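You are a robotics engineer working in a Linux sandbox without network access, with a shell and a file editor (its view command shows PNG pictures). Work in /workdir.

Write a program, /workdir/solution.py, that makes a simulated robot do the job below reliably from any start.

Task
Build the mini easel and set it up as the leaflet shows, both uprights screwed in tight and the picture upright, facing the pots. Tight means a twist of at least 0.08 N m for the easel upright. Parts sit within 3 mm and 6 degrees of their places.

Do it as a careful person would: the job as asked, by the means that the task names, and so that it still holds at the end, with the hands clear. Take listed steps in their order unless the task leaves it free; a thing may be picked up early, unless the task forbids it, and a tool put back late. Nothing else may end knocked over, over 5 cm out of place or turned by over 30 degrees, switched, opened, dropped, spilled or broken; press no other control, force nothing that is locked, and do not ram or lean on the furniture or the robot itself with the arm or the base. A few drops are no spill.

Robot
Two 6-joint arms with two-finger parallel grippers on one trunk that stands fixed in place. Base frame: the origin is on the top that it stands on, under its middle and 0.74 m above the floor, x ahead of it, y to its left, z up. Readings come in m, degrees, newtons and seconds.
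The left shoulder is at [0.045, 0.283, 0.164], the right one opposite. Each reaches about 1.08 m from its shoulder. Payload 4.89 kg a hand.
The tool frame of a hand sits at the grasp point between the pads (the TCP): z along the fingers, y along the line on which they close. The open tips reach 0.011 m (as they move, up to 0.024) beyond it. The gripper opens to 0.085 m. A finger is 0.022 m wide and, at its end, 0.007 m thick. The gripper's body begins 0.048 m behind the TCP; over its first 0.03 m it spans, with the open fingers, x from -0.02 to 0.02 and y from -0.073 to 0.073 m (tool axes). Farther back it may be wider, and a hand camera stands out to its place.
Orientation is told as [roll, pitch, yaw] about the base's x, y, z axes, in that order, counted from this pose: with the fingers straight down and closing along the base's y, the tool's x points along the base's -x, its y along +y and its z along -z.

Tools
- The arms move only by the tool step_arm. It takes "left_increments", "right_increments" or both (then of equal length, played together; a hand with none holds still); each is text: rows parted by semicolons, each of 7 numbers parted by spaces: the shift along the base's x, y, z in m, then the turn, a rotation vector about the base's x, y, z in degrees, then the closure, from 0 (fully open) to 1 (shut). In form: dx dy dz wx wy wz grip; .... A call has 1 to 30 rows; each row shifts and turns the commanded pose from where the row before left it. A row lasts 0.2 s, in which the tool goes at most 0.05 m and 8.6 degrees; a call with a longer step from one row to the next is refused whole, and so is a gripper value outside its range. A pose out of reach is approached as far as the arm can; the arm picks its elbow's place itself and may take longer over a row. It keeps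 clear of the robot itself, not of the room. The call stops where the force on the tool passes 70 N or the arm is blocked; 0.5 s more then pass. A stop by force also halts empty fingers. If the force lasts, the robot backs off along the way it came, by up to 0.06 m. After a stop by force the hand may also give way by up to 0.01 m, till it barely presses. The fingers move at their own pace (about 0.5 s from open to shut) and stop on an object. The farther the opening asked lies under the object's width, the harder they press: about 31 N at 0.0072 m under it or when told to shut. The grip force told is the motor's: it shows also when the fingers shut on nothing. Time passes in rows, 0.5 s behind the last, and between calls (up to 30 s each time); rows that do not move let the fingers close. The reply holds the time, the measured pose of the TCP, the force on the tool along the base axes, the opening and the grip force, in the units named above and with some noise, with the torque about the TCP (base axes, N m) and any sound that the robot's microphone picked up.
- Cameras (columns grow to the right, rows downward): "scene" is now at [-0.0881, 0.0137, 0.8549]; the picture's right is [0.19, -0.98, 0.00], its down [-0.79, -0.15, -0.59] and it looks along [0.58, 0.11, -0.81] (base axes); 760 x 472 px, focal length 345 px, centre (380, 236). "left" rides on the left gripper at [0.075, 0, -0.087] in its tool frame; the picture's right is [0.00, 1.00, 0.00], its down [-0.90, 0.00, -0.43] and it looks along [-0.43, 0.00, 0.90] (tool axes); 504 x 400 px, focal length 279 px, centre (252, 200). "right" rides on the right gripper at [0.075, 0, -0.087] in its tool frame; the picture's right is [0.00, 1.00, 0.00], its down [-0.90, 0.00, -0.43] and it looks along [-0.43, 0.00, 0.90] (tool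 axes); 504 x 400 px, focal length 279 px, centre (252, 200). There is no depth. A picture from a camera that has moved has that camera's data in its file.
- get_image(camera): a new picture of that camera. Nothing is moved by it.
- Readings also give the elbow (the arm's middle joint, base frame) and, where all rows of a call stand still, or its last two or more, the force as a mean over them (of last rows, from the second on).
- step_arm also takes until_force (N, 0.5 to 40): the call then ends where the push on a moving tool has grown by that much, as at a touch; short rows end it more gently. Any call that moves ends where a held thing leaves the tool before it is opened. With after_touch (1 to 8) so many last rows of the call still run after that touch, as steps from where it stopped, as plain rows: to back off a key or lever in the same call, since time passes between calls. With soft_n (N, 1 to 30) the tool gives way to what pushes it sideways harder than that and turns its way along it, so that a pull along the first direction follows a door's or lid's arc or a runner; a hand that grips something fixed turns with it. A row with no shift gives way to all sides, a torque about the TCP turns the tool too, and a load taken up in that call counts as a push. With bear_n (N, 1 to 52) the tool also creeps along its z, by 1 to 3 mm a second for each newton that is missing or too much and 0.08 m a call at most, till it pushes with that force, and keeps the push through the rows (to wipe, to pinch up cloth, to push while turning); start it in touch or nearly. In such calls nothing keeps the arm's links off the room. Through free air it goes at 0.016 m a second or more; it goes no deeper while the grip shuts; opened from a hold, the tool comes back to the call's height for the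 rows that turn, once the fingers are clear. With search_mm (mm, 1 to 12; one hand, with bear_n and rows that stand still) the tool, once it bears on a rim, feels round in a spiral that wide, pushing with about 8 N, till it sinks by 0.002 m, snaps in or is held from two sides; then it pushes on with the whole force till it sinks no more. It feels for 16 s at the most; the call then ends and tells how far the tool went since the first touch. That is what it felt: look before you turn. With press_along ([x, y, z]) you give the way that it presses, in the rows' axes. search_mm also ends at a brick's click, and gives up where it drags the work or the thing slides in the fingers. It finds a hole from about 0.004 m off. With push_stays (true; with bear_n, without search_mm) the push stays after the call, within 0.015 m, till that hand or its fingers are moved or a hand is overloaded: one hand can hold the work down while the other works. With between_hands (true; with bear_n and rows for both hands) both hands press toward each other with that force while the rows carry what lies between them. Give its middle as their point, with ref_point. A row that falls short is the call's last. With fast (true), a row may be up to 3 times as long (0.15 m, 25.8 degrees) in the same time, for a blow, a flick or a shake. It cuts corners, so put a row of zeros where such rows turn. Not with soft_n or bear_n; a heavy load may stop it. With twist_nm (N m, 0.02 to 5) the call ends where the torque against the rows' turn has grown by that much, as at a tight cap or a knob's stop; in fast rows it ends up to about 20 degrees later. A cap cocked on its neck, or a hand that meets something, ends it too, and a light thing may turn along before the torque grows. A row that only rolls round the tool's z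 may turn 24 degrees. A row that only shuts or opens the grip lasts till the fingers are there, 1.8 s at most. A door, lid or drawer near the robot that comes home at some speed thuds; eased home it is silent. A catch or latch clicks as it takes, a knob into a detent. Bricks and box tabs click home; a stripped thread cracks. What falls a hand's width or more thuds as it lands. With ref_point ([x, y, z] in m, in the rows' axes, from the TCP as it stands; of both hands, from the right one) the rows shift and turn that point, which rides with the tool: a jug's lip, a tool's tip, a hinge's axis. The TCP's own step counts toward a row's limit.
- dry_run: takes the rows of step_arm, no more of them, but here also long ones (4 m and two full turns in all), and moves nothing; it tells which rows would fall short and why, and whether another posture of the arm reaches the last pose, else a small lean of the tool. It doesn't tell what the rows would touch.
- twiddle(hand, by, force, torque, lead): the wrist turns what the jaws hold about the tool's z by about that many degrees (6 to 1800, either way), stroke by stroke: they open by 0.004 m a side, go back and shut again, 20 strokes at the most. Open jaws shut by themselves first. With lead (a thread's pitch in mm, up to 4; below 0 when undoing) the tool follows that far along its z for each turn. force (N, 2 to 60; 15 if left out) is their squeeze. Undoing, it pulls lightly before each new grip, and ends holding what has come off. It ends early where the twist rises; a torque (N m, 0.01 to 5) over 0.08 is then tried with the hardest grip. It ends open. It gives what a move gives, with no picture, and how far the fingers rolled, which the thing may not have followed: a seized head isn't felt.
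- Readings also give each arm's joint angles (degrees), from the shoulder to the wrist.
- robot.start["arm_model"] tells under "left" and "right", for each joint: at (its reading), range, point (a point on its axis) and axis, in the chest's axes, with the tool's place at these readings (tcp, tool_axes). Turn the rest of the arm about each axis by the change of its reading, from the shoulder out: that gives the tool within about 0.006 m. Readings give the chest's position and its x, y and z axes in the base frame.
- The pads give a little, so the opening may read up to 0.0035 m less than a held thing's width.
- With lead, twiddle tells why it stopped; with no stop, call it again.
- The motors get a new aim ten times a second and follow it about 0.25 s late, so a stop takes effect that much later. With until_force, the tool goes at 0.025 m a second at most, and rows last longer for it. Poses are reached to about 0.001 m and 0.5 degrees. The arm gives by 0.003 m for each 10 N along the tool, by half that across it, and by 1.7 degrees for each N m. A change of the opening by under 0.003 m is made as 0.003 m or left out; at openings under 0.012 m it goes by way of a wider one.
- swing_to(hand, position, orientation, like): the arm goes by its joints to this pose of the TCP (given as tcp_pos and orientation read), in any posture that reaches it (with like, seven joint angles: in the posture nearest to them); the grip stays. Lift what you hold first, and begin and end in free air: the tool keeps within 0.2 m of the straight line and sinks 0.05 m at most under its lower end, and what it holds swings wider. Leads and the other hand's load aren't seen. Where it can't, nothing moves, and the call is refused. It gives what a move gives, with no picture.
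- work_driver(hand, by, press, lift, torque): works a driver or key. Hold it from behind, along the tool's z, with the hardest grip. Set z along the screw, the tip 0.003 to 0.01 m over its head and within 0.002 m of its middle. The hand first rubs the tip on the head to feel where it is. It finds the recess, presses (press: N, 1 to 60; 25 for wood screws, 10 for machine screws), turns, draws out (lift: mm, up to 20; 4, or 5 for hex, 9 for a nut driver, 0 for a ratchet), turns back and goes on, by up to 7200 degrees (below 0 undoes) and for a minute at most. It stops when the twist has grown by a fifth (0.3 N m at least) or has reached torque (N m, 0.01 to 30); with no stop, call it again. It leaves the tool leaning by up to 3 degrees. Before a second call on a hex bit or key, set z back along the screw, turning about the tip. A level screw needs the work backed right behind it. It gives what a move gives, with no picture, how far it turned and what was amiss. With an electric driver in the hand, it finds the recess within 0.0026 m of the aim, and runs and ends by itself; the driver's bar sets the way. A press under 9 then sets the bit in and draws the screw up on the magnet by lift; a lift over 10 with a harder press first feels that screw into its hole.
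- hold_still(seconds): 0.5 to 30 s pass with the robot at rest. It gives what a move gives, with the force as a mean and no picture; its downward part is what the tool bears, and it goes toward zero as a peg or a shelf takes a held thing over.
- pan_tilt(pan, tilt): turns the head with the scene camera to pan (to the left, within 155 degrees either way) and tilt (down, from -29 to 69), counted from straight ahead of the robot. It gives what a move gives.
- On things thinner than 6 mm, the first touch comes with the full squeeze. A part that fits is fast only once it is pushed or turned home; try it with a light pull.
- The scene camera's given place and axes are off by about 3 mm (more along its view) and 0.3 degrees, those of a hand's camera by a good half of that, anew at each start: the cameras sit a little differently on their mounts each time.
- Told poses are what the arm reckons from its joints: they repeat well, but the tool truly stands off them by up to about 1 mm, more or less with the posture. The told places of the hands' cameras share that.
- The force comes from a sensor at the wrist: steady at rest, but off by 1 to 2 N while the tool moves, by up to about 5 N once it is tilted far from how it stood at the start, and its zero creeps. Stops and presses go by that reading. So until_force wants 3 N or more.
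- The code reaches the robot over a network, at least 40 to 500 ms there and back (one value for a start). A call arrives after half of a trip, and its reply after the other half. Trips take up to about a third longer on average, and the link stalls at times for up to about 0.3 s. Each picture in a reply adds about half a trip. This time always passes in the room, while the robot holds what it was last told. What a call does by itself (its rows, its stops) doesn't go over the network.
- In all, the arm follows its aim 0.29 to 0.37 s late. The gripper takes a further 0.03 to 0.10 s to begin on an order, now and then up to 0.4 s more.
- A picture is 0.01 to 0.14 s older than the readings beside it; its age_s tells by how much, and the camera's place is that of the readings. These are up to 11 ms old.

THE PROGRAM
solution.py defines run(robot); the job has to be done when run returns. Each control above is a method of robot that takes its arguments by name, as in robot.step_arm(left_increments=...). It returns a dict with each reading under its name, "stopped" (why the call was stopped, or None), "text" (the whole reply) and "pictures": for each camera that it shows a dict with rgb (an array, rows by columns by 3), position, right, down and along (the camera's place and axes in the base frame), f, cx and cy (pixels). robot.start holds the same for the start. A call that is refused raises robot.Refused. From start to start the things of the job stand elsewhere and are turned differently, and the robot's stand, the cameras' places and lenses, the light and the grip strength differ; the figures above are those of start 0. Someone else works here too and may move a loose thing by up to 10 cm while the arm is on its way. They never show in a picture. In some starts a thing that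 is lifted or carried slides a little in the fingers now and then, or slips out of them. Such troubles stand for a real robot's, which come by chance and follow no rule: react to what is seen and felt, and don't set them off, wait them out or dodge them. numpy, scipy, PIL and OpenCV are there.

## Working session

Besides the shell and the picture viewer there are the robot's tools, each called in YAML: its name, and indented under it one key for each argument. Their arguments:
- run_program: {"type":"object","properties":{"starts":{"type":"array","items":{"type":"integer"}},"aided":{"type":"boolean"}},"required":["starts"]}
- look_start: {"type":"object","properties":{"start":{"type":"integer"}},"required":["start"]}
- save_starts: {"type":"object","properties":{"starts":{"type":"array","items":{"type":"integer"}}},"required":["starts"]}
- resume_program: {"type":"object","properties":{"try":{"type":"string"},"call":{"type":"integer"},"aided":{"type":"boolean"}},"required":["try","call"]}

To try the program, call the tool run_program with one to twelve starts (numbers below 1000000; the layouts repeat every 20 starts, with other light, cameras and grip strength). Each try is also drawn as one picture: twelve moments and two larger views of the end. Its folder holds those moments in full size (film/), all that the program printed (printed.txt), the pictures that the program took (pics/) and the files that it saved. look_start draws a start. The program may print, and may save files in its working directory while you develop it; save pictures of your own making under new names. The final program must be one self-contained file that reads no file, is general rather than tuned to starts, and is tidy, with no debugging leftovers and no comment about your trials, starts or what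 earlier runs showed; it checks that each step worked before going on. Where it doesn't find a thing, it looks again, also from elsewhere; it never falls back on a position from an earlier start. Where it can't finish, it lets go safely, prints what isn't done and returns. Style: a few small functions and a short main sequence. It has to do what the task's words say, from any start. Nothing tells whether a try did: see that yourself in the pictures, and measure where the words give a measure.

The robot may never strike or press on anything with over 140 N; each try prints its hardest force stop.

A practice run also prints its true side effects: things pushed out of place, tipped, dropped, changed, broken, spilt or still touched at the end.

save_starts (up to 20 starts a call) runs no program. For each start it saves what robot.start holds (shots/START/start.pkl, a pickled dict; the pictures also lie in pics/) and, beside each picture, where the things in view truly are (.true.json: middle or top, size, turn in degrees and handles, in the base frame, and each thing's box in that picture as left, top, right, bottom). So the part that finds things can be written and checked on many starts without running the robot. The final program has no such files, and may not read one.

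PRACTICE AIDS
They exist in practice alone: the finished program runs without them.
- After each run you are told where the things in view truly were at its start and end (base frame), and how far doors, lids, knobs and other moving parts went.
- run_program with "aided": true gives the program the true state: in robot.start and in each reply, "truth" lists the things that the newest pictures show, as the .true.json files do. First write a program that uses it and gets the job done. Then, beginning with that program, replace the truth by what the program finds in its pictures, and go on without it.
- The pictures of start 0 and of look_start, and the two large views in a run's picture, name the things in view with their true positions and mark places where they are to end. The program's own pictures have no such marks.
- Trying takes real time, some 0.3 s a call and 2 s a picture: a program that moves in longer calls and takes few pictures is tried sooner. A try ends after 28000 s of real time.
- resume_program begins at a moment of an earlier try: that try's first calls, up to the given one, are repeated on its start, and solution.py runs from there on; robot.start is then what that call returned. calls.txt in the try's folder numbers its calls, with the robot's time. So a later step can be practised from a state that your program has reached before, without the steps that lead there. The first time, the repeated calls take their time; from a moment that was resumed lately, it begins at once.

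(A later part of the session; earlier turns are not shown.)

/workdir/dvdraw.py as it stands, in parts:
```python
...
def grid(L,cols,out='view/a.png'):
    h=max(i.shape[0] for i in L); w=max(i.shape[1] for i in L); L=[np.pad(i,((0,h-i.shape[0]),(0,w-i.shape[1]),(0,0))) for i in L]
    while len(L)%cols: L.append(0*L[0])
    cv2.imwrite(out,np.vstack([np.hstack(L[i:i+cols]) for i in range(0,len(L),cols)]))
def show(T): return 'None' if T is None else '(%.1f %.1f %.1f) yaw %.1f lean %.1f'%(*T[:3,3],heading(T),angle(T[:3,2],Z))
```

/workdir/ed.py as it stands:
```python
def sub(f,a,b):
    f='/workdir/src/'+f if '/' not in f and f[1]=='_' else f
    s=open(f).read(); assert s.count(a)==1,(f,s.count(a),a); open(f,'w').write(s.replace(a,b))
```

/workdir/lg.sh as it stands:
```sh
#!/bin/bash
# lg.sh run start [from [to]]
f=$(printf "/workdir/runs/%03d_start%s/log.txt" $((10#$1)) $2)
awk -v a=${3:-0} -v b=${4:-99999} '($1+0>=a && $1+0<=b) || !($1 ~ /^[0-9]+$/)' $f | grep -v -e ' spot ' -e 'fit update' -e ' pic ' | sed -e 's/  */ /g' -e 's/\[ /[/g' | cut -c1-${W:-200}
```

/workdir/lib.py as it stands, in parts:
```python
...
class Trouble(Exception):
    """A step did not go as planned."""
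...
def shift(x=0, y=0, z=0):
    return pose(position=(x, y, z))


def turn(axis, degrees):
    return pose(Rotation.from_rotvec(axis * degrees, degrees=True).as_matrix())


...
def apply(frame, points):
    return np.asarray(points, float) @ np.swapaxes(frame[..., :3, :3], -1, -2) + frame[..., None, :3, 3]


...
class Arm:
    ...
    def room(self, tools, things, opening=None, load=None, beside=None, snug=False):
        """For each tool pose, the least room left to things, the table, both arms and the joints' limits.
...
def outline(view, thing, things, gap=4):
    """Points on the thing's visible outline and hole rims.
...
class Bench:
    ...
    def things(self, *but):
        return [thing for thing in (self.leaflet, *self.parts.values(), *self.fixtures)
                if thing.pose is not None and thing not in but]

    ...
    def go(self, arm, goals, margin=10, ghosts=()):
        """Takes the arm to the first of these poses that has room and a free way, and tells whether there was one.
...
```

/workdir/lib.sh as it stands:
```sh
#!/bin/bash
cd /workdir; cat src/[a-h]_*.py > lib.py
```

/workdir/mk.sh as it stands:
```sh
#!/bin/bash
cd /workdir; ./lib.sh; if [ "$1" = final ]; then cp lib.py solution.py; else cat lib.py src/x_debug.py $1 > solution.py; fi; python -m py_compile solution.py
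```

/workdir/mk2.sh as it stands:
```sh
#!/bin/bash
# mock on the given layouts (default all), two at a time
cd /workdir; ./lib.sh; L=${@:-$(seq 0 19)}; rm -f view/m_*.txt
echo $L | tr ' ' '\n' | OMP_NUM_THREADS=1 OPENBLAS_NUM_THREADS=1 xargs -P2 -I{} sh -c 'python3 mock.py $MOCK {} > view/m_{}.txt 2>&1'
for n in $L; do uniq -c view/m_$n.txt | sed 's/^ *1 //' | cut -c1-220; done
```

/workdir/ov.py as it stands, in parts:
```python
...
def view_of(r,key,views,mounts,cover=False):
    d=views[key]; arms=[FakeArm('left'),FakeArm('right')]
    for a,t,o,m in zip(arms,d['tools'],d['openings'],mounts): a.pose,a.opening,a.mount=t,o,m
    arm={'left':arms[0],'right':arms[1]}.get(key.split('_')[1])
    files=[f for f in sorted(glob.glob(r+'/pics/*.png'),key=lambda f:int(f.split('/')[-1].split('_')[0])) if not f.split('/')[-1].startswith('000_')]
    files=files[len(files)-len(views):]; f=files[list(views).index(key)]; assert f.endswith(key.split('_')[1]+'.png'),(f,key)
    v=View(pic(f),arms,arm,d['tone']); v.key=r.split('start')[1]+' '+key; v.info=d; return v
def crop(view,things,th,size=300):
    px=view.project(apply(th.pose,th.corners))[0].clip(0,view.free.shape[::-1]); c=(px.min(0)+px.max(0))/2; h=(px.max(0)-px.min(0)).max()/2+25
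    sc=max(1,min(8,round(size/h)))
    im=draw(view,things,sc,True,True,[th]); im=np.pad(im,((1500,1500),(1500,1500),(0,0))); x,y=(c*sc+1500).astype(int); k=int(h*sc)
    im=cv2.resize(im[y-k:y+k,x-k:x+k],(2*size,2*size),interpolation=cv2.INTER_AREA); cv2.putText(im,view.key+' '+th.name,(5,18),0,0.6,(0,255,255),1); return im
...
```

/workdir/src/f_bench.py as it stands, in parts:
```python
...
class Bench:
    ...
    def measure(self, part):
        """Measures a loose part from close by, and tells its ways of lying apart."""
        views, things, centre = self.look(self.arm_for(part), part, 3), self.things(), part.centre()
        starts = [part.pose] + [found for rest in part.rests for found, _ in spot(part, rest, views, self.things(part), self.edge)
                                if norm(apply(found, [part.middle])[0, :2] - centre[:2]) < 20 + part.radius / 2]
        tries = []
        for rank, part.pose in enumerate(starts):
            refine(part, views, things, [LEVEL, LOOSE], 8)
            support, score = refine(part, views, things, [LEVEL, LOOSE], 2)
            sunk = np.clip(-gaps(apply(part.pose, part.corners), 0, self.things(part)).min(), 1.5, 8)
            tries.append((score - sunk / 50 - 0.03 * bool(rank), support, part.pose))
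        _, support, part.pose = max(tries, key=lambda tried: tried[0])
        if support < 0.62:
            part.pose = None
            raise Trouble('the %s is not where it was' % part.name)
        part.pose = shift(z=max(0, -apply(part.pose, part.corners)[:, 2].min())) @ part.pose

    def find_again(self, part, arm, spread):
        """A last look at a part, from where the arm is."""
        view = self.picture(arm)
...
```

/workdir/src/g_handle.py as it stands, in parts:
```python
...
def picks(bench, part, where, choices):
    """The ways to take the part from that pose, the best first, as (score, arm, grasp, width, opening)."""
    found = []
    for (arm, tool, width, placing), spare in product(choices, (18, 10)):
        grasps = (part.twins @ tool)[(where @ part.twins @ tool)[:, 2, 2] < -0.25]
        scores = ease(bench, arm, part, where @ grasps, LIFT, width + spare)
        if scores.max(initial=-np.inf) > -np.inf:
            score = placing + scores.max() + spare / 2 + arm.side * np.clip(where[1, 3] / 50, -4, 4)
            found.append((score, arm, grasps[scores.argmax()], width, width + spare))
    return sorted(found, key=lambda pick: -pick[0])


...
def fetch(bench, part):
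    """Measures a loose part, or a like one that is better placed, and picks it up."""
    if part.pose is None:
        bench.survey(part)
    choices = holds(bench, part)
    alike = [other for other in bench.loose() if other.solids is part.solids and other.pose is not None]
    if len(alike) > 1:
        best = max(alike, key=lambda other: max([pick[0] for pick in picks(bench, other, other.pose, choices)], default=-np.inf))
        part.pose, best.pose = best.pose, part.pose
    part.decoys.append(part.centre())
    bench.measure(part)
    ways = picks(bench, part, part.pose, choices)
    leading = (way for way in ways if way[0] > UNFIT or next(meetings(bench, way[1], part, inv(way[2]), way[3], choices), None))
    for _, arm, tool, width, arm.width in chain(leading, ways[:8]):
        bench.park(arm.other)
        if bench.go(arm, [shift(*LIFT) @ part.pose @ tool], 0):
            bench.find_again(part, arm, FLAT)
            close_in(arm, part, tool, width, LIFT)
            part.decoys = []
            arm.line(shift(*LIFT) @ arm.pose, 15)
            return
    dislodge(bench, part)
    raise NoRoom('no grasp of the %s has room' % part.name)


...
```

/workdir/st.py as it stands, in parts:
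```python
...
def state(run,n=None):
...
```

View /workdir/view/a.png

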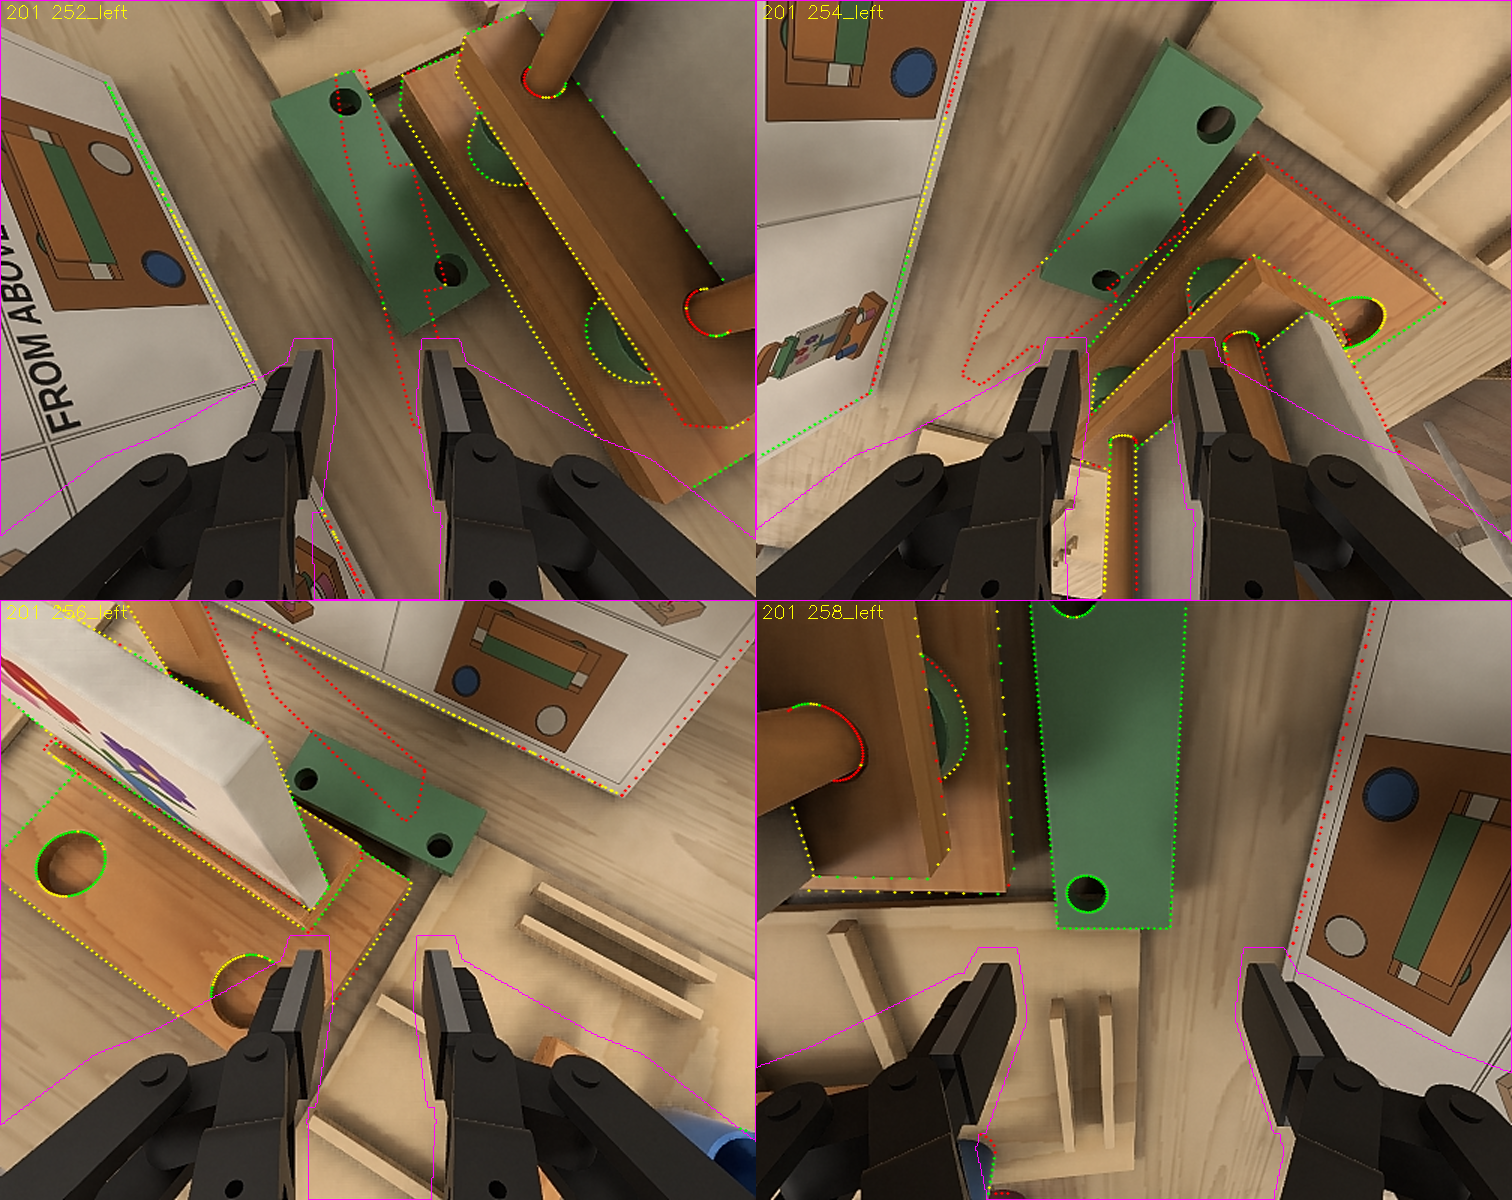

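```bash
cd /workdir && python3 - <<'E'
from ed import sub
sub('g_handle.py','scores.max() + spare / 2 +','scores.max() + spare / 3 +')
sub('g_handle.py','''    bench.measure(part)
    ways''','''    if bench.measure(part) > 0.9:
        part.decoys = []
    ways''')
sub('f_bench.py','''        """Measures a loose part from close by, and tells its ways of lying apart."""''','''        """Measures a loose part from close by, and tells its ways of lying apart. Returns the confirmed share of its outline."""''')
sub('f_bench.py','''[:, 2].min())) @ part.pose

''','''[:, 2].min())) @ part.pose
        return support

''')
E
./lib.sh; n=$(grep "missed the clamp" runs/028_start210/log.txt | awk '{print $1}'); echo $n; W=200 ./lg.sh 28 210 $((n-12)) $n; python3 tm.py 28.210 clamp
```

```text
247
235 820.1 step l <genexpr><look 14 [590.1 530.3 100.4] [-0.2 40. 89.5] F [2.9 1.9 -0.3] op 31.1 
237 823.8 step l <genexpr><look 11 [586.9 411.2 154.3] [-0.1 -15. 60.4] F [0.3 -0.7 -0.1] op 31.1 
239 827.9 step l <genexpr><look 13 [701.4 417.8 98.8] [-0.2 40.1 -0.2] F [-1.5 -0.9 0. ] op 31.1 
240 827.9 refine clamp ['236_left', '238_left', '240_left'] 0.93 1.88 (600.0 410.2 8.6) y-120.6 l0.0 mark 0.50 err 
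240 827.9 refine clamp ['236_left', '238_left', '240_left'] 0.94 1.89 (600.0 410.2 8.6) y-120.6 l0.0 mark 0.50 err 
240 827.9 refine clamp ['236_left', '238_left', '240_left'] 0.93 1.89 (600.0 410.2 8.6) y-120.6 l0.0 mark 0.50 err 
240 827.9 refine clamp ['236_left', '238_left', '240_left'] 0.94 1.89 (600.0 410.2 8.6) y-120.6 l0.0 mark 0.50 err 
240 827.9 refine clamp ['236_left', '238_left', '240_left'] 0.32 0.49 (622.1 447.9 7.5) y-120.7 l0.0 mark 0.50 err 
240 827.9 refine clamp ['236_left', '238_left', '240_left'] 0.33 0.50 (620.6 445.5 7.5) y-120.7 l0.0 mark 0.50 err 
240 827.9 refine clamp ['236_left', '238_left', '240_left'] 0.34 0.52 (575.2 368.6 8.3) y-120.6 l0.0 mark 0.50 err 
240 827.9 refine clamp ['236_left', '238_left', '240_left'] 0.35 0.53 (575.1 368.5 8.2) y-120.6 l0.0 mark 0.50 err 
240 827.9 refine clamp ['236_left', '238_left', '240_left'] 0.86 1.78 (599.9 410.2 20.6) y59.4 l180.0 mark 0.50 err 
240 827.9 refine clamp ['236_left', '238_left', '240_left'] 0.86 1.78 (599.9 410.2 20.6) y59.4 l180.0 mark 0.50 err 
240 827.9 refine clamp ['236_left', '238_left', '240_left'] 0.32 0.44 (603.7 462.6 18.7) y-120.4 l177.6 mark 0.50 err 
240 827.9 refine clamp ['236_left', '238_left', '240_left'] 0.33 0.44 (602.4 460.4 18.8) y-120.5 l177.4 mark 0.50 err 
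240 827.9 refine clamp ['236_left', '238_left', '240_left'] 0.35 0.54 (555.9 381.5 19.7) y-120.7 l180.0 mark 0.50 err 
240 827.9 refine clamp ['236_left', '238_left', '240_left'] 0.34 0.53 (556.0 381.6 19.8) y-120.7 l180.0 mark 0.50 err 
240 827.9 refine clamp ['236_left', '238_left', '240_left'] 0.14 0.40 (594.4 414.5 35.1) y-135.2 l90.0 mark 0.50 err 
240 827.9 refine clamp ['236_left', '238_left', '240_left'] 0.14 0.45 (594.9 415.0 33.5) y-135.1 l90.0 mark 0.50 err 
240 827.9 refine clamp ['236_left', '238_left', '240_left'] 0.07 0.16 (611.5 457.7 42.3) y-99.4 l90.0 mark 0.50 err 
240 827.9 refine clamp ['236_left', '238_left', '240_left'] 0.08 0.39 (609.2 458.7 41.3) y81.1 l94.9 mark 0.50 err 
240 827.9 refine clamp ['236_left', '238_left', '240_left'] 0.09 0.19 (562.3 372.7 41.9) y-139.5 l90.0 mark 0.50 err 
240 827.9 refine clamp ['236_left', '238_left', '240_left'] 0.09 0.19 (556.1 375.2 40.9) y41.4 l90.0 mark 0.50 err 
240 827.9 refine clamp ['236_left', '238_left', '240_left'] 0.19 0.43 (588.4 416.8 20.1) y-120.3 l90.0 mark 0.50 err 
240 827.9 refine clamp ['236_left', '238_left', '240_left'] 0.25 0.56 (592.1 415.4 20.5) y-120.5 l83.2 mark 0.50 err 
240 827.9 refine clamp ['236_left', '238_left', '240_left'] 0.07 0.39 (602.6 463.3 16.3) y-98.0 l99.1 mark 0.50 err 
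240 827.9 refine clamp ['236_left', '238_left', '240_left'] 0.07 0.18 (601.7 462.6 16.5) y-96.8 l90.0 mark 0.50 err 
240 827.9 refine clamp ['236_left', '238_left', '240_left'] 0.12 0.45 (561.5 370.0 19.7) y37.7 l97.4 mark 0.50 err 
240 827.9 refine clamp ['236_left', '238_left', '240_left'] 0.13 0.47 (562.1 370.0 19.5) y38.2 l97.5 mark 0.50 err 
240 827.9 refine clamp ['236_left', '238_left', '240_left'] 0.93 1.88 (600.0 410.2 8.7) y-120.6 l0.0 mark 0.50 err 
240 827.9 refine clamp ['236_left', '238_left', '240_left'] 0.93 1.89 (600.0 410.2 8.6) y-120.6 l0.0 mark 0.50 err 
240 827.9 refine clamp ['236_left', '238_left', '240_left'] 0.18 0.22 (624.2 451.8 17.8) y-120.1 l9.3 mark 0.50 err 
240 827.9 refine clamp ['236_left', '238_left', '240_left'] 0.31 0.48 (603.3 461.2 7.5) y59.2 l0.0 mark 0.50 err 
240 827.9 refine clamp ['236_left', '238_left', '240_left'] 0.25 0.34 (551.4 377.8 21.7) y59.3 l16.5 mark 0.50 err 
240 827.9 refine clamp ['236_left', '238_left', '240_left'] 0.28 0.38 (574.7 366.8 16.6) y-120.2 l16.1 mark 0.50 err 
240 827.9 refine clamp ['236_left', '238_left', '240_left'] 0.89 1.77 (600.0 410.6 20.4) y59.4 l178.4 mark 0.50 err 
240 827.9 refine clamp ['236_left', '238_left', '240_left'] 0.86 1.78 (599.9 410.2 20.6) y59.4 l180.0 mark 0.50 err 
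240 827.9 refine clamp ['236_left', '238_left', '240_left'] 0.35 0.48 (554.7 379.7 20.5) y-120.5 l176.1 mark 0.50 err 
240 827.9 refine clamp ['236_left', '238_left', '240_left'] 0.33 0.51 (555.0 379.9 19.9) y-120.7 l180.0 mark 0.50 err 
240 827.9 refine clamp ['236_left', '238_left', '240_left'] 0.29 0.39 (606.5 467.0 19.4) y-120.8 l177.1 mark 0.50 err 
240 827.9 refine clamp ['236_left', '238_left', '240_left'] 0.28 0.43 (606.9 467.6 19.0) y-120.8 l180.0 mark 0.50 err 
240 827.9 refine clamp ['236_left', '238_left', '240_left'] 0.13 0.28 (587.2 416.4 67.7) y-122.9 l90.0 mark 0.50 err 
240 827.9 refine clamp ['236_left', '238_left', '240_left'] 0.18 0.29 (589.3 416.4 74.2) y-121.7 l97.2 mark 0.50 err 
240 827.9 refine clamp ['236_left', '238_left', '240_left'] 0.06 0.12 (595.7 452.8 60.0) y79.3 l90.0 mark 0.50 err 
240 827.9 refine clamp ['236_left', '238_left', '240_left'] 0.08 0.16 (595.0 451.2 57.9) y78.8 l90.0 mark 0.50 err 
240 827.9 refine clamp ['236_left', '238_left', '240_left'] 0.24 0.41 (572.8 372.5 58.7) y59.5 l90.0 mark 0.50 err 
240 827.9 refine clamp ['236_left', '238_left', '240_left'] 0.24 0.41 (572.8 372.6 58.7) y59.5 l90.0 mark 0.50 err 
240 827.9 refine clamp ['236_left', '238_left', '240_left'] 0.24 0.58 (596.8 413.1 35.5) y-120.7 l90.0 mark 0.50 err 
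240 827.9 refine clamp ['236_left', '238_left', '240_left'] 0.27 0.63 (597.3 412.7 35.4) y-120.5 l88.7 mark 0.50 err 
240 827.9 refine clamp ['236_left', '238_left', '240_left'] 0.07 0.13 (604.4 449.8 38.6) y80.6 l90.0 mark 0.50 err 
240 827.9 refine clamp ['236_left', '238_left', '240_left'] 0.06 0.13 (604.5 449.4 38.3) y80.5 l90.0 mark 0.50 err 
240 827.9 refine clamp ['236_left', '238_left', '240_left'] 0.24 0.42 (569.4 366.8 35.7) y-120.5 l90.0 mark 0.50 err 
240 827.9 refine clamp ['236_left', '238_left', '240_left'] 0.23 0.41 (569.4 366.8 35.6) y-120.4 l90.0 mark 0.50 err 
241 861.7 step l <genexpr><fetch 12 [591.2 416. 101.7] [-0.1 0. 59.5] F [0.9 -0.1 0.1] op 69.3 
242 861.7 fit find_again clamp ['242_left'] 0.92 1.39 (600.4 410.8 8.5) y-120.5 l0.0 moved [0.4 0.6 -0.1 -0. 0. 0.1] err 
242 861.7 fit find_again clamp ['242_left'] 0.92 1.39 (600.4 410.8 8.4) y-120.5 l0.0 moved [0. -0. -0.1 -0. 0. 0. ] err 
243 864.0 step l line<close_in<fetch 3 [590.6 416.6 81.4] [0. 0.1 59.4] F [0.8 -0.5 0.3] op 69.3 
244 867.7 step l close_in<fetch<build 9 {'until_force': 7} [589.3 416.4 31.8] [0. 0. 59.5] F [-0.2 -0.6 1.7] op 69.3 
245 869.4 step l fingers<take<close_in<fetch 1 [590.4 417.1 37.1] [0.2 -0.5 59.5] F [-1.8 -0.2 14.4] op 0.0 
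246 871.7 step l fingers<close_in<fetch 1 [590.3 416.9 36.7] [0.2 -0.6 59.5] F [0.4 -0.5 0.2] op 69.6 
247 874.0 step l line<close_in<fetch 7 [591.2 415.8 96.5] [0.1 0.4 59.5] F [0.7 -0.5 -0.1] op 69.6 
247 874.0 TROUBLE the fingers missed the clamp
28.210 240 clamp (600.0 410.2 8.6) yaw -120.6 lean 0.0 | was 0.93 | 1.89/0.94@0 1.89/0.94@0 0.50/0.33@0 0.53/0.35@0 1.78/0.86@180 0.44/0.33@177 0.53/0.34@180 0.45/0.14@90 0.39/0.08@95 0.19/0.09@90 0.56/0.25@83 0.18/0.07@90 0.47/0.13@98 1.89/0.93@0 0.48/0.31@0 0.38/0.28@16 1.78/0.86@180 0.51/0.33@180 0.43/0.28@180 0.29/0.18@97 0.16/0.08@90 0.41/0.24@90 0.63/0.27@89 0.13/0.06@90 0.41/0.23@90 25.9s
28.210 257 clamp (622.7 476.8 2.8) yaw -137.5 lean 10.8 | was 1.00 | 1.93/1.00@11 1.93/1.00@11 0.40/0.28@4 0.45/0.28@0 1.82/0.93@169 0.36/0.27@167 0.39/0.24@180 0.68/0.45@107 0.23/0.09@90 0.17/0.07@90 0.71/0.25@90 0.55/0.15@90 0.60/0.18@90 0.36/0.25@28 0.15/0.07@0 0.19/0.12@13 1.82/0.93@169 0.40/0.25@180 0.22/0.16@164 0.39/0.15@90 0.42/0.13@90 22.7s
```

```bash
cd /workdir && python3 - <<'E'
from st import *
b,r,views,e=state('28.210',242); p=b.parts['clamp']
keys=['236_left','238_left','240_left','242_left']
V=[view_of(r,k,views,e['mounts']) for k in keys]
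L=[crop(v,b.things(),p,250) for v in V]
ks=[k for k in views if 247<int(k.split('_')[0])<258][-2:]
p.pose=shift(622.7,476.8,2.8)@turn(Z,-137.5)
L+=[cv2.resize(view_of(r,k,views,e['mounts']).rgb[:,:,::-1].astype(np.uint8),(500,500)) for k in ks]
grid(L,3)
print([show(f.pose) for f in b.fixtures])
E
```

```text
['(0.0 0.0 0.0) yaw 0.0 lean 0.0', '(0.0 -652.5 0.0) yaw 0.0 lean 0.0', '(0.0 -652.5 0.0) yaw 0.0 lean 0.0', '(515.9 -338.7 0.0) yaw -179.9 lean 0.0', '(391.9 253.2 0.0) yaw 93.5 lean 0.0']
```

View /workdir/view/a.png

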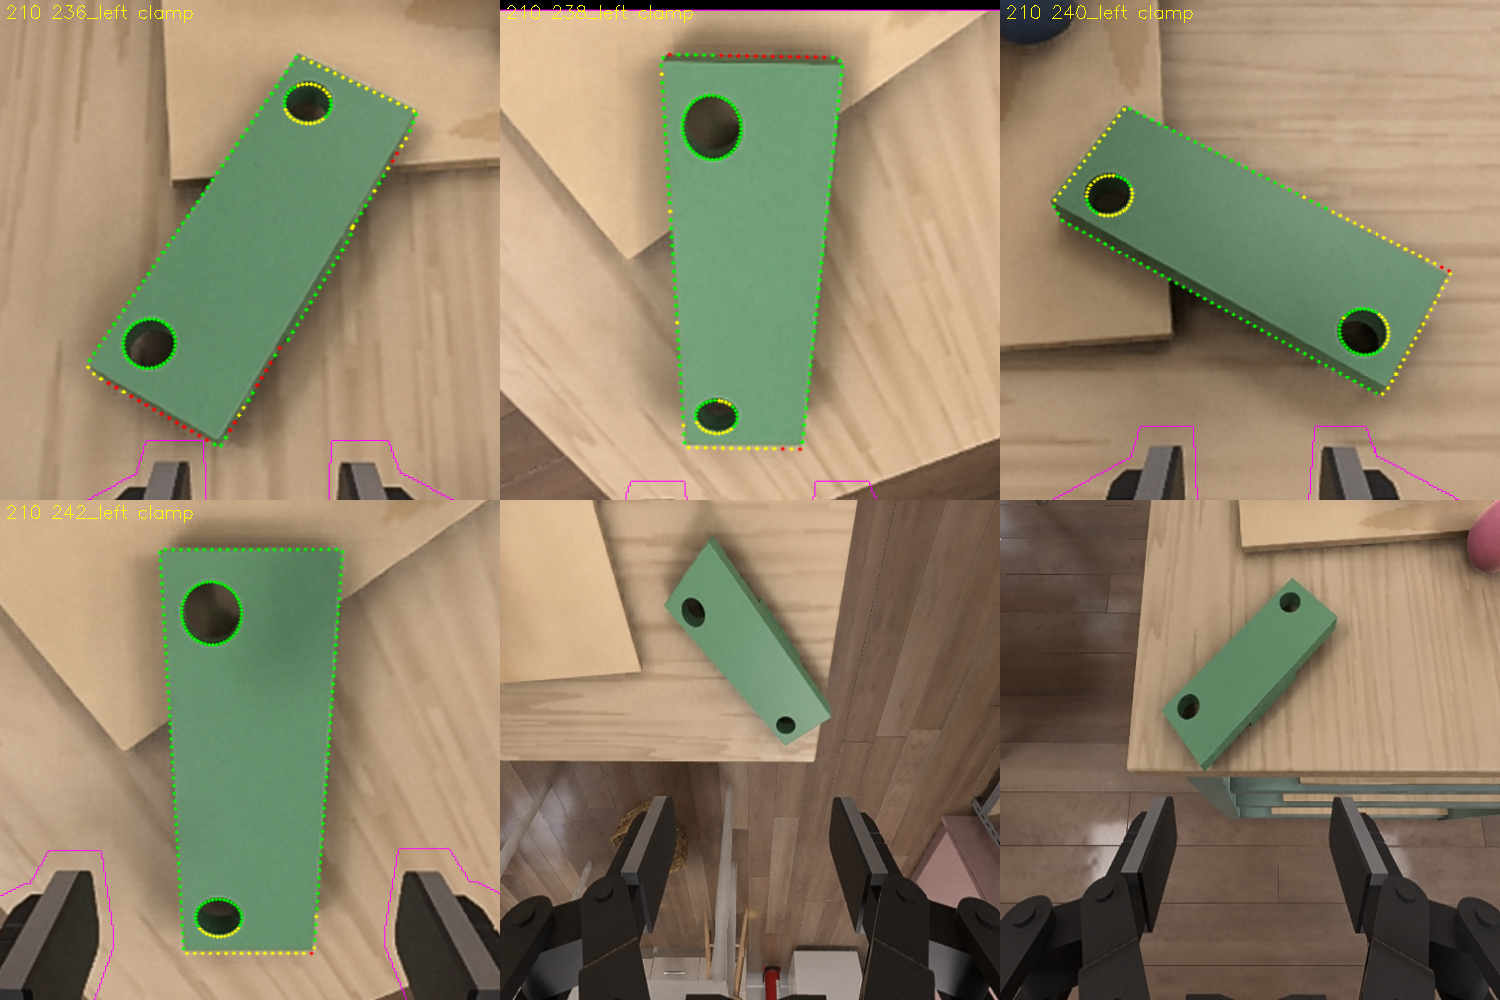

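```bash
cd /workdir && cat runs/0{13,14,20,21,23,27,28}*/printed.txt | grep -i slipped | sed 's/.*: the/the/' | sort | uniq -c | sort -rn; grep -l "canvas slipped" runs/*/printed.txt; ls -d runs/0{13,14,20,21,23,27,28}* | wc -l; cat src/y_drop.py; cat mock.py | head -120
```

```text
     14 the crest slipped out of the fingers
     12 the tub slipped out of the fingers
     10 the ledge slipped out of the fingers
      8 the collar 1 slipped out of the fingers
      7 the collar 2 slipped out of the fingers
      6 the clamp slipped out of the fingers
      6 the beaker slipped out of the fingers
      2 the upright 2 slipped out of the fingers
      1 the canvas slipped out of the fingers
runs/027_start52/printed.txt
62

# ---- practice: forced drops
DROP = {'collar': 0.4, 'ledge': 0.6, 'clamp': 0.6, 'crest': 0.6, 'beaker': 0.6, 'tub': 0.6, 'upright': 0.08, 'canvas': 0.0}
_rng = None; _dropped = set(); _play = Arm.play
def _dropping(self, poses, **guards):
    global _rng
    if _rng is None: _rng = np.random.default_rng(int(1e4 * self.robot.start['right_tcp_pos'][2] + 1e4 * self.robot.start['left_tcp_pos'][0]) + SEED)
    names = []; f = sys._getframe(1)
    while f: names.append(f.f_code.co_name); f = f.f_back
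    if self.held and 'travel' in names and 'aims' in names and self.held.name not in _dropped and len(poses) > 5:
        _dropped.add(self.held.name)
        if _rng.random() < DROP[self.held.name.split()[0]]:
            k = int(len(poses) * _rng.uniform(0.25, 1)); _play(self, poses[:k]); _say('DROPPING', self.held.name, _show(self.held.pose))
            self.width = min(85, self.opening + 30); _play(self, [self.pose]); self.width = 0
            return _play(self, [self.pose])
    return _play(self, poses, **guards)
Arm.play = _dropping
SEED = 0
"""kinematic mock: perception replaced by the truth"""
import sys,time,traceback
from dv2 import *
NAMES={'posy':'canvas','clamp':'clamp','crest':'crest','beaker':'beaker','tub':'tub','collar':'collar','ledge':'ledge','upright':'upright','base':'base'}
LEAF=pickle.load(open('view/leaf.pkl','rb'))
def true_poses(n,P):
    out={'leaflet':LEAF[n][0]};cnt={}
    for t in layout(n):
        k=[v for a,v in NAMES.items() if a in t['name'] and 'board' not in t['name']]
        if not k: continue
        k=k[0]
        if k in('collar','upright'): cnt[k]=cnt.get(k,0)+1; k+=' %d'%cnt[k]
        R=turn(Z,t['yaw']) if 'upright' not in k else turn(Z,t['yaw']+90)@turn(Y,90)
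        if t['tilt']>60 and 'upright' not in k: R=R@turn(Y,90)
        c=1000*np.array(t['centre'])
        if k=='clamp' and t['tilt']<12 and c[2]<13: R=R@turn(X,-9); c[2]=9.5
        out[k]=shift(*c)@R@shift(*-P[k].middle)
    return out
class Mock:
    class Refused(Exception): pass
    def __init__(s,n):
        s.start=pickle.load(open(f'shots/{n}/start.pkl','rb')); s.st=dict(s.start); s.t=0; s.n=0; s.calls=0; s.w=0; s.pull=0
    def step_arm(s,**kw):
        s.calls+=1
        for a in ('left','right'):
            if a+'_increments' in kw:
                for row in kw[a+'_increments'].split(';'):
                    r=np.array(row.split(),float); assert norm(r[:3])<=0.05 and norm(r[3:6])<=8.6,r
                    s.st[a+'_tcp_pos']=np.array(s.st[a+'_tcp_pos'])+r[:3]
                    s.st[a+'_orientation']=(Rotation.from_rotvec(r[3:6],degrees=True)*Rotation.from_euler('xyz',s.st[a+'_orientation'],degrees=True)).as_euler('xyz',degrees=True); s.t+=max(0.2,norm(r[:3])/0.025*('until_force' in kw))
                    s.st[a+'_opening']=0.085*(1-r[6]) if r[6]<1 else s.w/1000
        s.pull=-5 if 'bear_n' in kw or s.pull==-5 and len(kw)==1 else 0
        s.t+=0.8; s.st['stopped']=None; return dict(s.st)
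    def hold_still(s,seconds): s.t+=seconds; return dict(s.st,left_wrist_force=[0,0,s.pull],right_wrist_force=[0,0,s.pull])
    def twiddle(s,**k): s.t+=90; s.pull=0; s.st[k['hand']+'_opening']=0.025; return dict(s.st,stopped='the twist')
class V:
    def __init__(s,arm): s.camera=arm.pose@arm.eye if arm else SAME
    def without(s,*a): pass
def go(n,verbose=False):
    m=Mock(n); T=true_poses(n,make_parts()); t0=time.time(); notes=[]
    def picture(s,arm=None): m.n+=1; m.t+=0.4; return V(arm)
    def search(s,thing,views): thing.pose=T.get(thing.name)
    S.Bench.picture=picture; S.Bench.search=search; S.fit=lambda *a,**k:(1,1); S.refine=lambda *a,**k:(1,1); S.table_edge=lambda v:LEAF[n][1]
    S.spot=lambda *a:[]; lv=[0]
    def touch(a,h): a.line(h); lv[0]-=1; return lv[0]
    S.touch=touch
    if 'nomove' in sys.argv: S.cramped=lambda b:False
    def take(s,thing,width):
        m.w=width; z=s.pose[:3,2]; notes.append('%s:%s%d'%(thing.name[:4],s.name[0],angle(z,-Z))); return TAKE(s,thing,width)
    S.Arm.take=take
    try: S.run(m)
    except Exception: traceback.print_exc()
    print('==',n,'t %d pics %d calls %d cpu %d'%(m.t,m.n,m.calls,time.time()-t0),' '.join(notes),flush=True)
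TAKE=S.Arm.take
if __name__=='__main__':
    for n in sys.argv[1:]:
        if n.isdigit(): go(int(n))
```

```bash
cd /workdir && sed -i 's/def touch(a,h): a.line(h); lv\[0\]-=1; return lv\[0\]/def touch(a,h): a.line(h); lv[0]+=1; return 6+2*(lv[0]%2)/' mock.py && time ./mk2.sh && ./mk.sh
```

```text
The easel is built.
== 0 t 938 pics 102 calls 237 cpu 23 leaf:l29 upri:r0 upri:l47 upri:r0 upri:l47 coll:r55 coll:l55 ledg:r0 canv:l0 clam:l0 cres:l0 beak:l30 tub:l44 leaf:l29
The easel is built.
== 1 t 908 pics 102 calls 233 cpu 23 leaf:l29 upri:r0 upri:l47 upri:r0 upri:l47 coll:r64 coll:r55 ledg:r61 canv:l0 clam:l8 cres:l0 beak:l14 tub:l30 leaf:l29
The easel is built.
== 2 t 935 pics 102 calls 237 cpu 24 leaf:l29 upri:r0 upri:l47 upri:r0 upri:l47 coll:r55 coll:l55 ledg:r61 canv:l0 clam:l0 cres:l0 beak:l14 tub:l29 leaf:l29
The easel is built.
== 3 t 904 pics 102 calls 231 cpu 23 leaf:l29 upri:r0 upri:l47 upri:r0 upri:l47 coll:r54 coll:r54 ledg:r62 canv:l0 clam:l8 cres:l0 beak:l29 tub:l29 leaf:l29
The easel is built.
== 4 t 857 pics 94 calls 216 cpu 19 upri:r0 upri:l47 upri:r0 upri:l47 coll:r54 coll:l54 ledg:r0 canv:l0 clam:l8 cres:l0 beak:l29 tub:l29
The easel is built.
== 5 t 917 pics 102 calls 232 cpu 21 leaf:l29 upri:r0 upri:l47 upri:r0 upri:l47 coll:r65 coll:r54 ledg:r61 canv:l0 clam:l0 cres:l0 beak:l15 tub:l29 leaf:l29
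The easel is built.
== 6 t 911 pics 102 calls 232 cpu 27 leaf:l29 upri:r0 upri:l47 upri:r0 upri:l47 coll:r65 coll:r54 ledg:r62 canv:l0 clam:l0 cres:l0 beak:l30 tub:l44 leaf:l29
The easel is built.
== 7 t 911 pics 96 calls 227 cpu 22 upri:r0 upri:l47 upri:r0 upri:l47 coll:r54 coll:r0 coll:l58 ledg:r0 canv:l0 clam:l0 cres:l0 beak:l29 tub:l30
The easel is built.
== 8 t 910 pics 102 calls 233 cpu 23 leaf:l29 upri:r0 upri:l47 upri:r0 upri:l47 coll:r54 coll:r54 ledg:r62 canv:l0 clam:l0 cres:l0 beak:l15 tub:l29 leaf:l29
The easel is built.
== 9 t 871 pics 94 calls 217 cpu 25 upri:r0 upri:l47 upri:r0 upri:l47 coll:r55 coll:r54 ledg:r0 canv:l0 clam:l0 cres:l0 beak:l15 tub:l30
The easel is built.
== 10 t 918 pics 102 calls 234 cpu 26 leaf:l29 upri:r0 upri:l47 upri:r0 upri:l47 coll:r65 coll:r54 ledg:r62 canv:l0 clam:l9 cres:l0 beak:l14 tub:l15 leaf:l30
The easel is built.
== 11 t 898 pics 94 calls 223 cpu 20 upri:r0 upri:l47 upri:r0 upri:l47 coll:r54 coll:r55 ledg:r61 canv:l0 clam:l9 cres:l0 beak:l14 tub:l29
The easel is built.
== 12 t 915 pics 102 calls 235 cpu 21 leaf:l29 upri:r0 upri:l47 upri:r0 upri:l47 coll:r65 coll:r54 ledg:r62 canv:l0 clam:l0 cres:l0 beak:l29 tub:l29 leaf:l29
The easel is built.
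== 13 t 880 pics 94 calls 217 cpu 22 upri:r0 upri:l47 upri:r0 upri:l47 coll:r55 coll:l64 ledg:r0 canv:l0 clam:l9 cres:l0 beak:l29 tub:l30
The easel is built.
== 14 t 959 pics 104 calls 246 cpu 22 leaf:l29 upri:r0 upri:l47 upri:r0 upri:l47 coll:r0 coll:l62 coll:r55 ledg:r0 canv:l0 clam:l9 cres:l0 beak:l29 tub:l29 leaf:l29
The easel is built.
== 15 t 903 pics 102 calls 231 cpu 21 leaf:l29 upri:r0 upri:l47 upri:r0 upri:l47 coll:l55 coll:r55 ledg:r0 canv:l0 clam:l0 cres:l0 beak:l14 tub:l30 leaf:l29
The easel is built.
== 16 t 911 pics 102 calls 232 cpu 20 leaf:l29 upri:r0 upri:l47 upri:r0 upri:l47 coll:r54 coll:r55 ledg:r62 canv:l0 clam:l9 cres:l0 beak:l29 tub:l29 leaf:l29
The easel is built.
== 17 t 914 pics 102 calls 234 cpu 21 leaf:l29 upri:r0 upri:l47 upri:r0 upri:l47 coll:r55 coll:r54 ledg:r62 canv:l0 clam:l0 cres:l0 beak:l29 tub:l29 leaf:l29
install: the left arm has no free way
The easel is built.
== 18 t 912 pics 105 calls 238 cpu 51 leaf:l29 upri:r0 upri:l47 upri:r0 upri:l47 coll:r54 coll:r54 ledg:l54 canv:l0 clam:l0 cres:l0 beak:r14 tub:l15 leaf:l29
The easel is built.
== 19 t 931 pics 102 calls 238 cpu 22 leaf:l29 upri:r0 upri:l47 upri:r0 upri:l47 coll:r54 coll:l54 ledg:r62 canv:l0 clam:l0 cres:l0 beak:l29 tub:l30 leaf:l29
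real	4m19.766s
user	7m59.702s
sys	0m11.878s
```

```bash
cd /workdir && python3 - <<'E'
from st import *
import traceback
I=Trouble.__init__
def init(s,*a):
    I(s,*a); print([f.name for f in traceback.extract_stack()][-6:])
    f=sys._getframe(1); b=f.f_locals.get('self'); arm=f.f_locals['arm']; G=f.f_locals['goals']
    print(arm.name,arm.held and arm.held.name,show(arm.pose),len(G))
    load=apply(arm.hold,arm.held.skin) if arm.held else None
    for g in G[:8]: print(show(g),arm.room(g,b.things(arm.held),load=load), {t.name:round(float(arm.room(g,[t],load=load)[0])) for t in b.things(arm.held) if arm.room(g,[t],load=load)[0]<20})
    print('start',arm.room(arm.pose,b.things(arm.held),load=load), 'other',show(arm.other.pose))
Trouble.__init__=init
mock.go(18)
E
```

```text
['persist', 'install', 'build_in', 'aims', 'reach', 'init']
left ledge (435.4 -377.0 113.7) yaw 1.0 lean 125.0 32
(503.7 120.6 322.2) yaw -147.0 lean 125.0 [40.] {}
(503.7 120.6 392.2) yaw -147.0 lean 125.0 [40.] {}
(624.0 -169.6 322.2) yaw -147.0 lean 125.0 [-126.61] {'leaflet': -127, 'base': -87, 'canvas': -87, 'crest': -87, 'upright 1': -87, 'upright 2': -87, 'clamp': -87, 'collar 1': -87, 'collar 2': -87, 'beaker': -87, 'tub': -87, 'post': -87, 'pillar': -87, 'bar': -87, 'board': -87}
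(503.7 60.6 322.2) yaw -147.0 lean 125.0 [40.] {}
(581.5 -127.2 322.2) yaw -147.0 lean 125.0 [-103.5] {'leaflet': -104, 'base': -9, 'canvas': -9, 'crest': -9, 'upright 1': -9, 'upright 2': -9, 'clamp': -9, 'collar 1': -9, 'collar 2': -9, 'beaker': -9, 'tub': -9, 'post': -9, 'pillar': -9, 'bar': -9, 'board': -9}
(624.0 70.8 322.2) yaw -147.0 lean 125.0 [8.13] {'leaflet': 8}
(383.5 70.8 322.2) yaw -147.0 lean 125.0 [40.] {}
(503.7 60.6 392.2) yaw -147.0 lean 125.0 [40.] {}
start [24.77] other (541.0 -260.0 378.6) yaw -180.0 lean 168.0
install: the left arm has no free way
The easel is built.
== 18 t 912 pics 105 calls 238 cpu 51 leaf:l29 upri:r0 upri:l47 upri:r0 upri:l47 coll:r54 coll:r54 ledg:l54 canv:l0 clam:l0 cres:l0 beak:r14 tub:l15 leaf:l29
```

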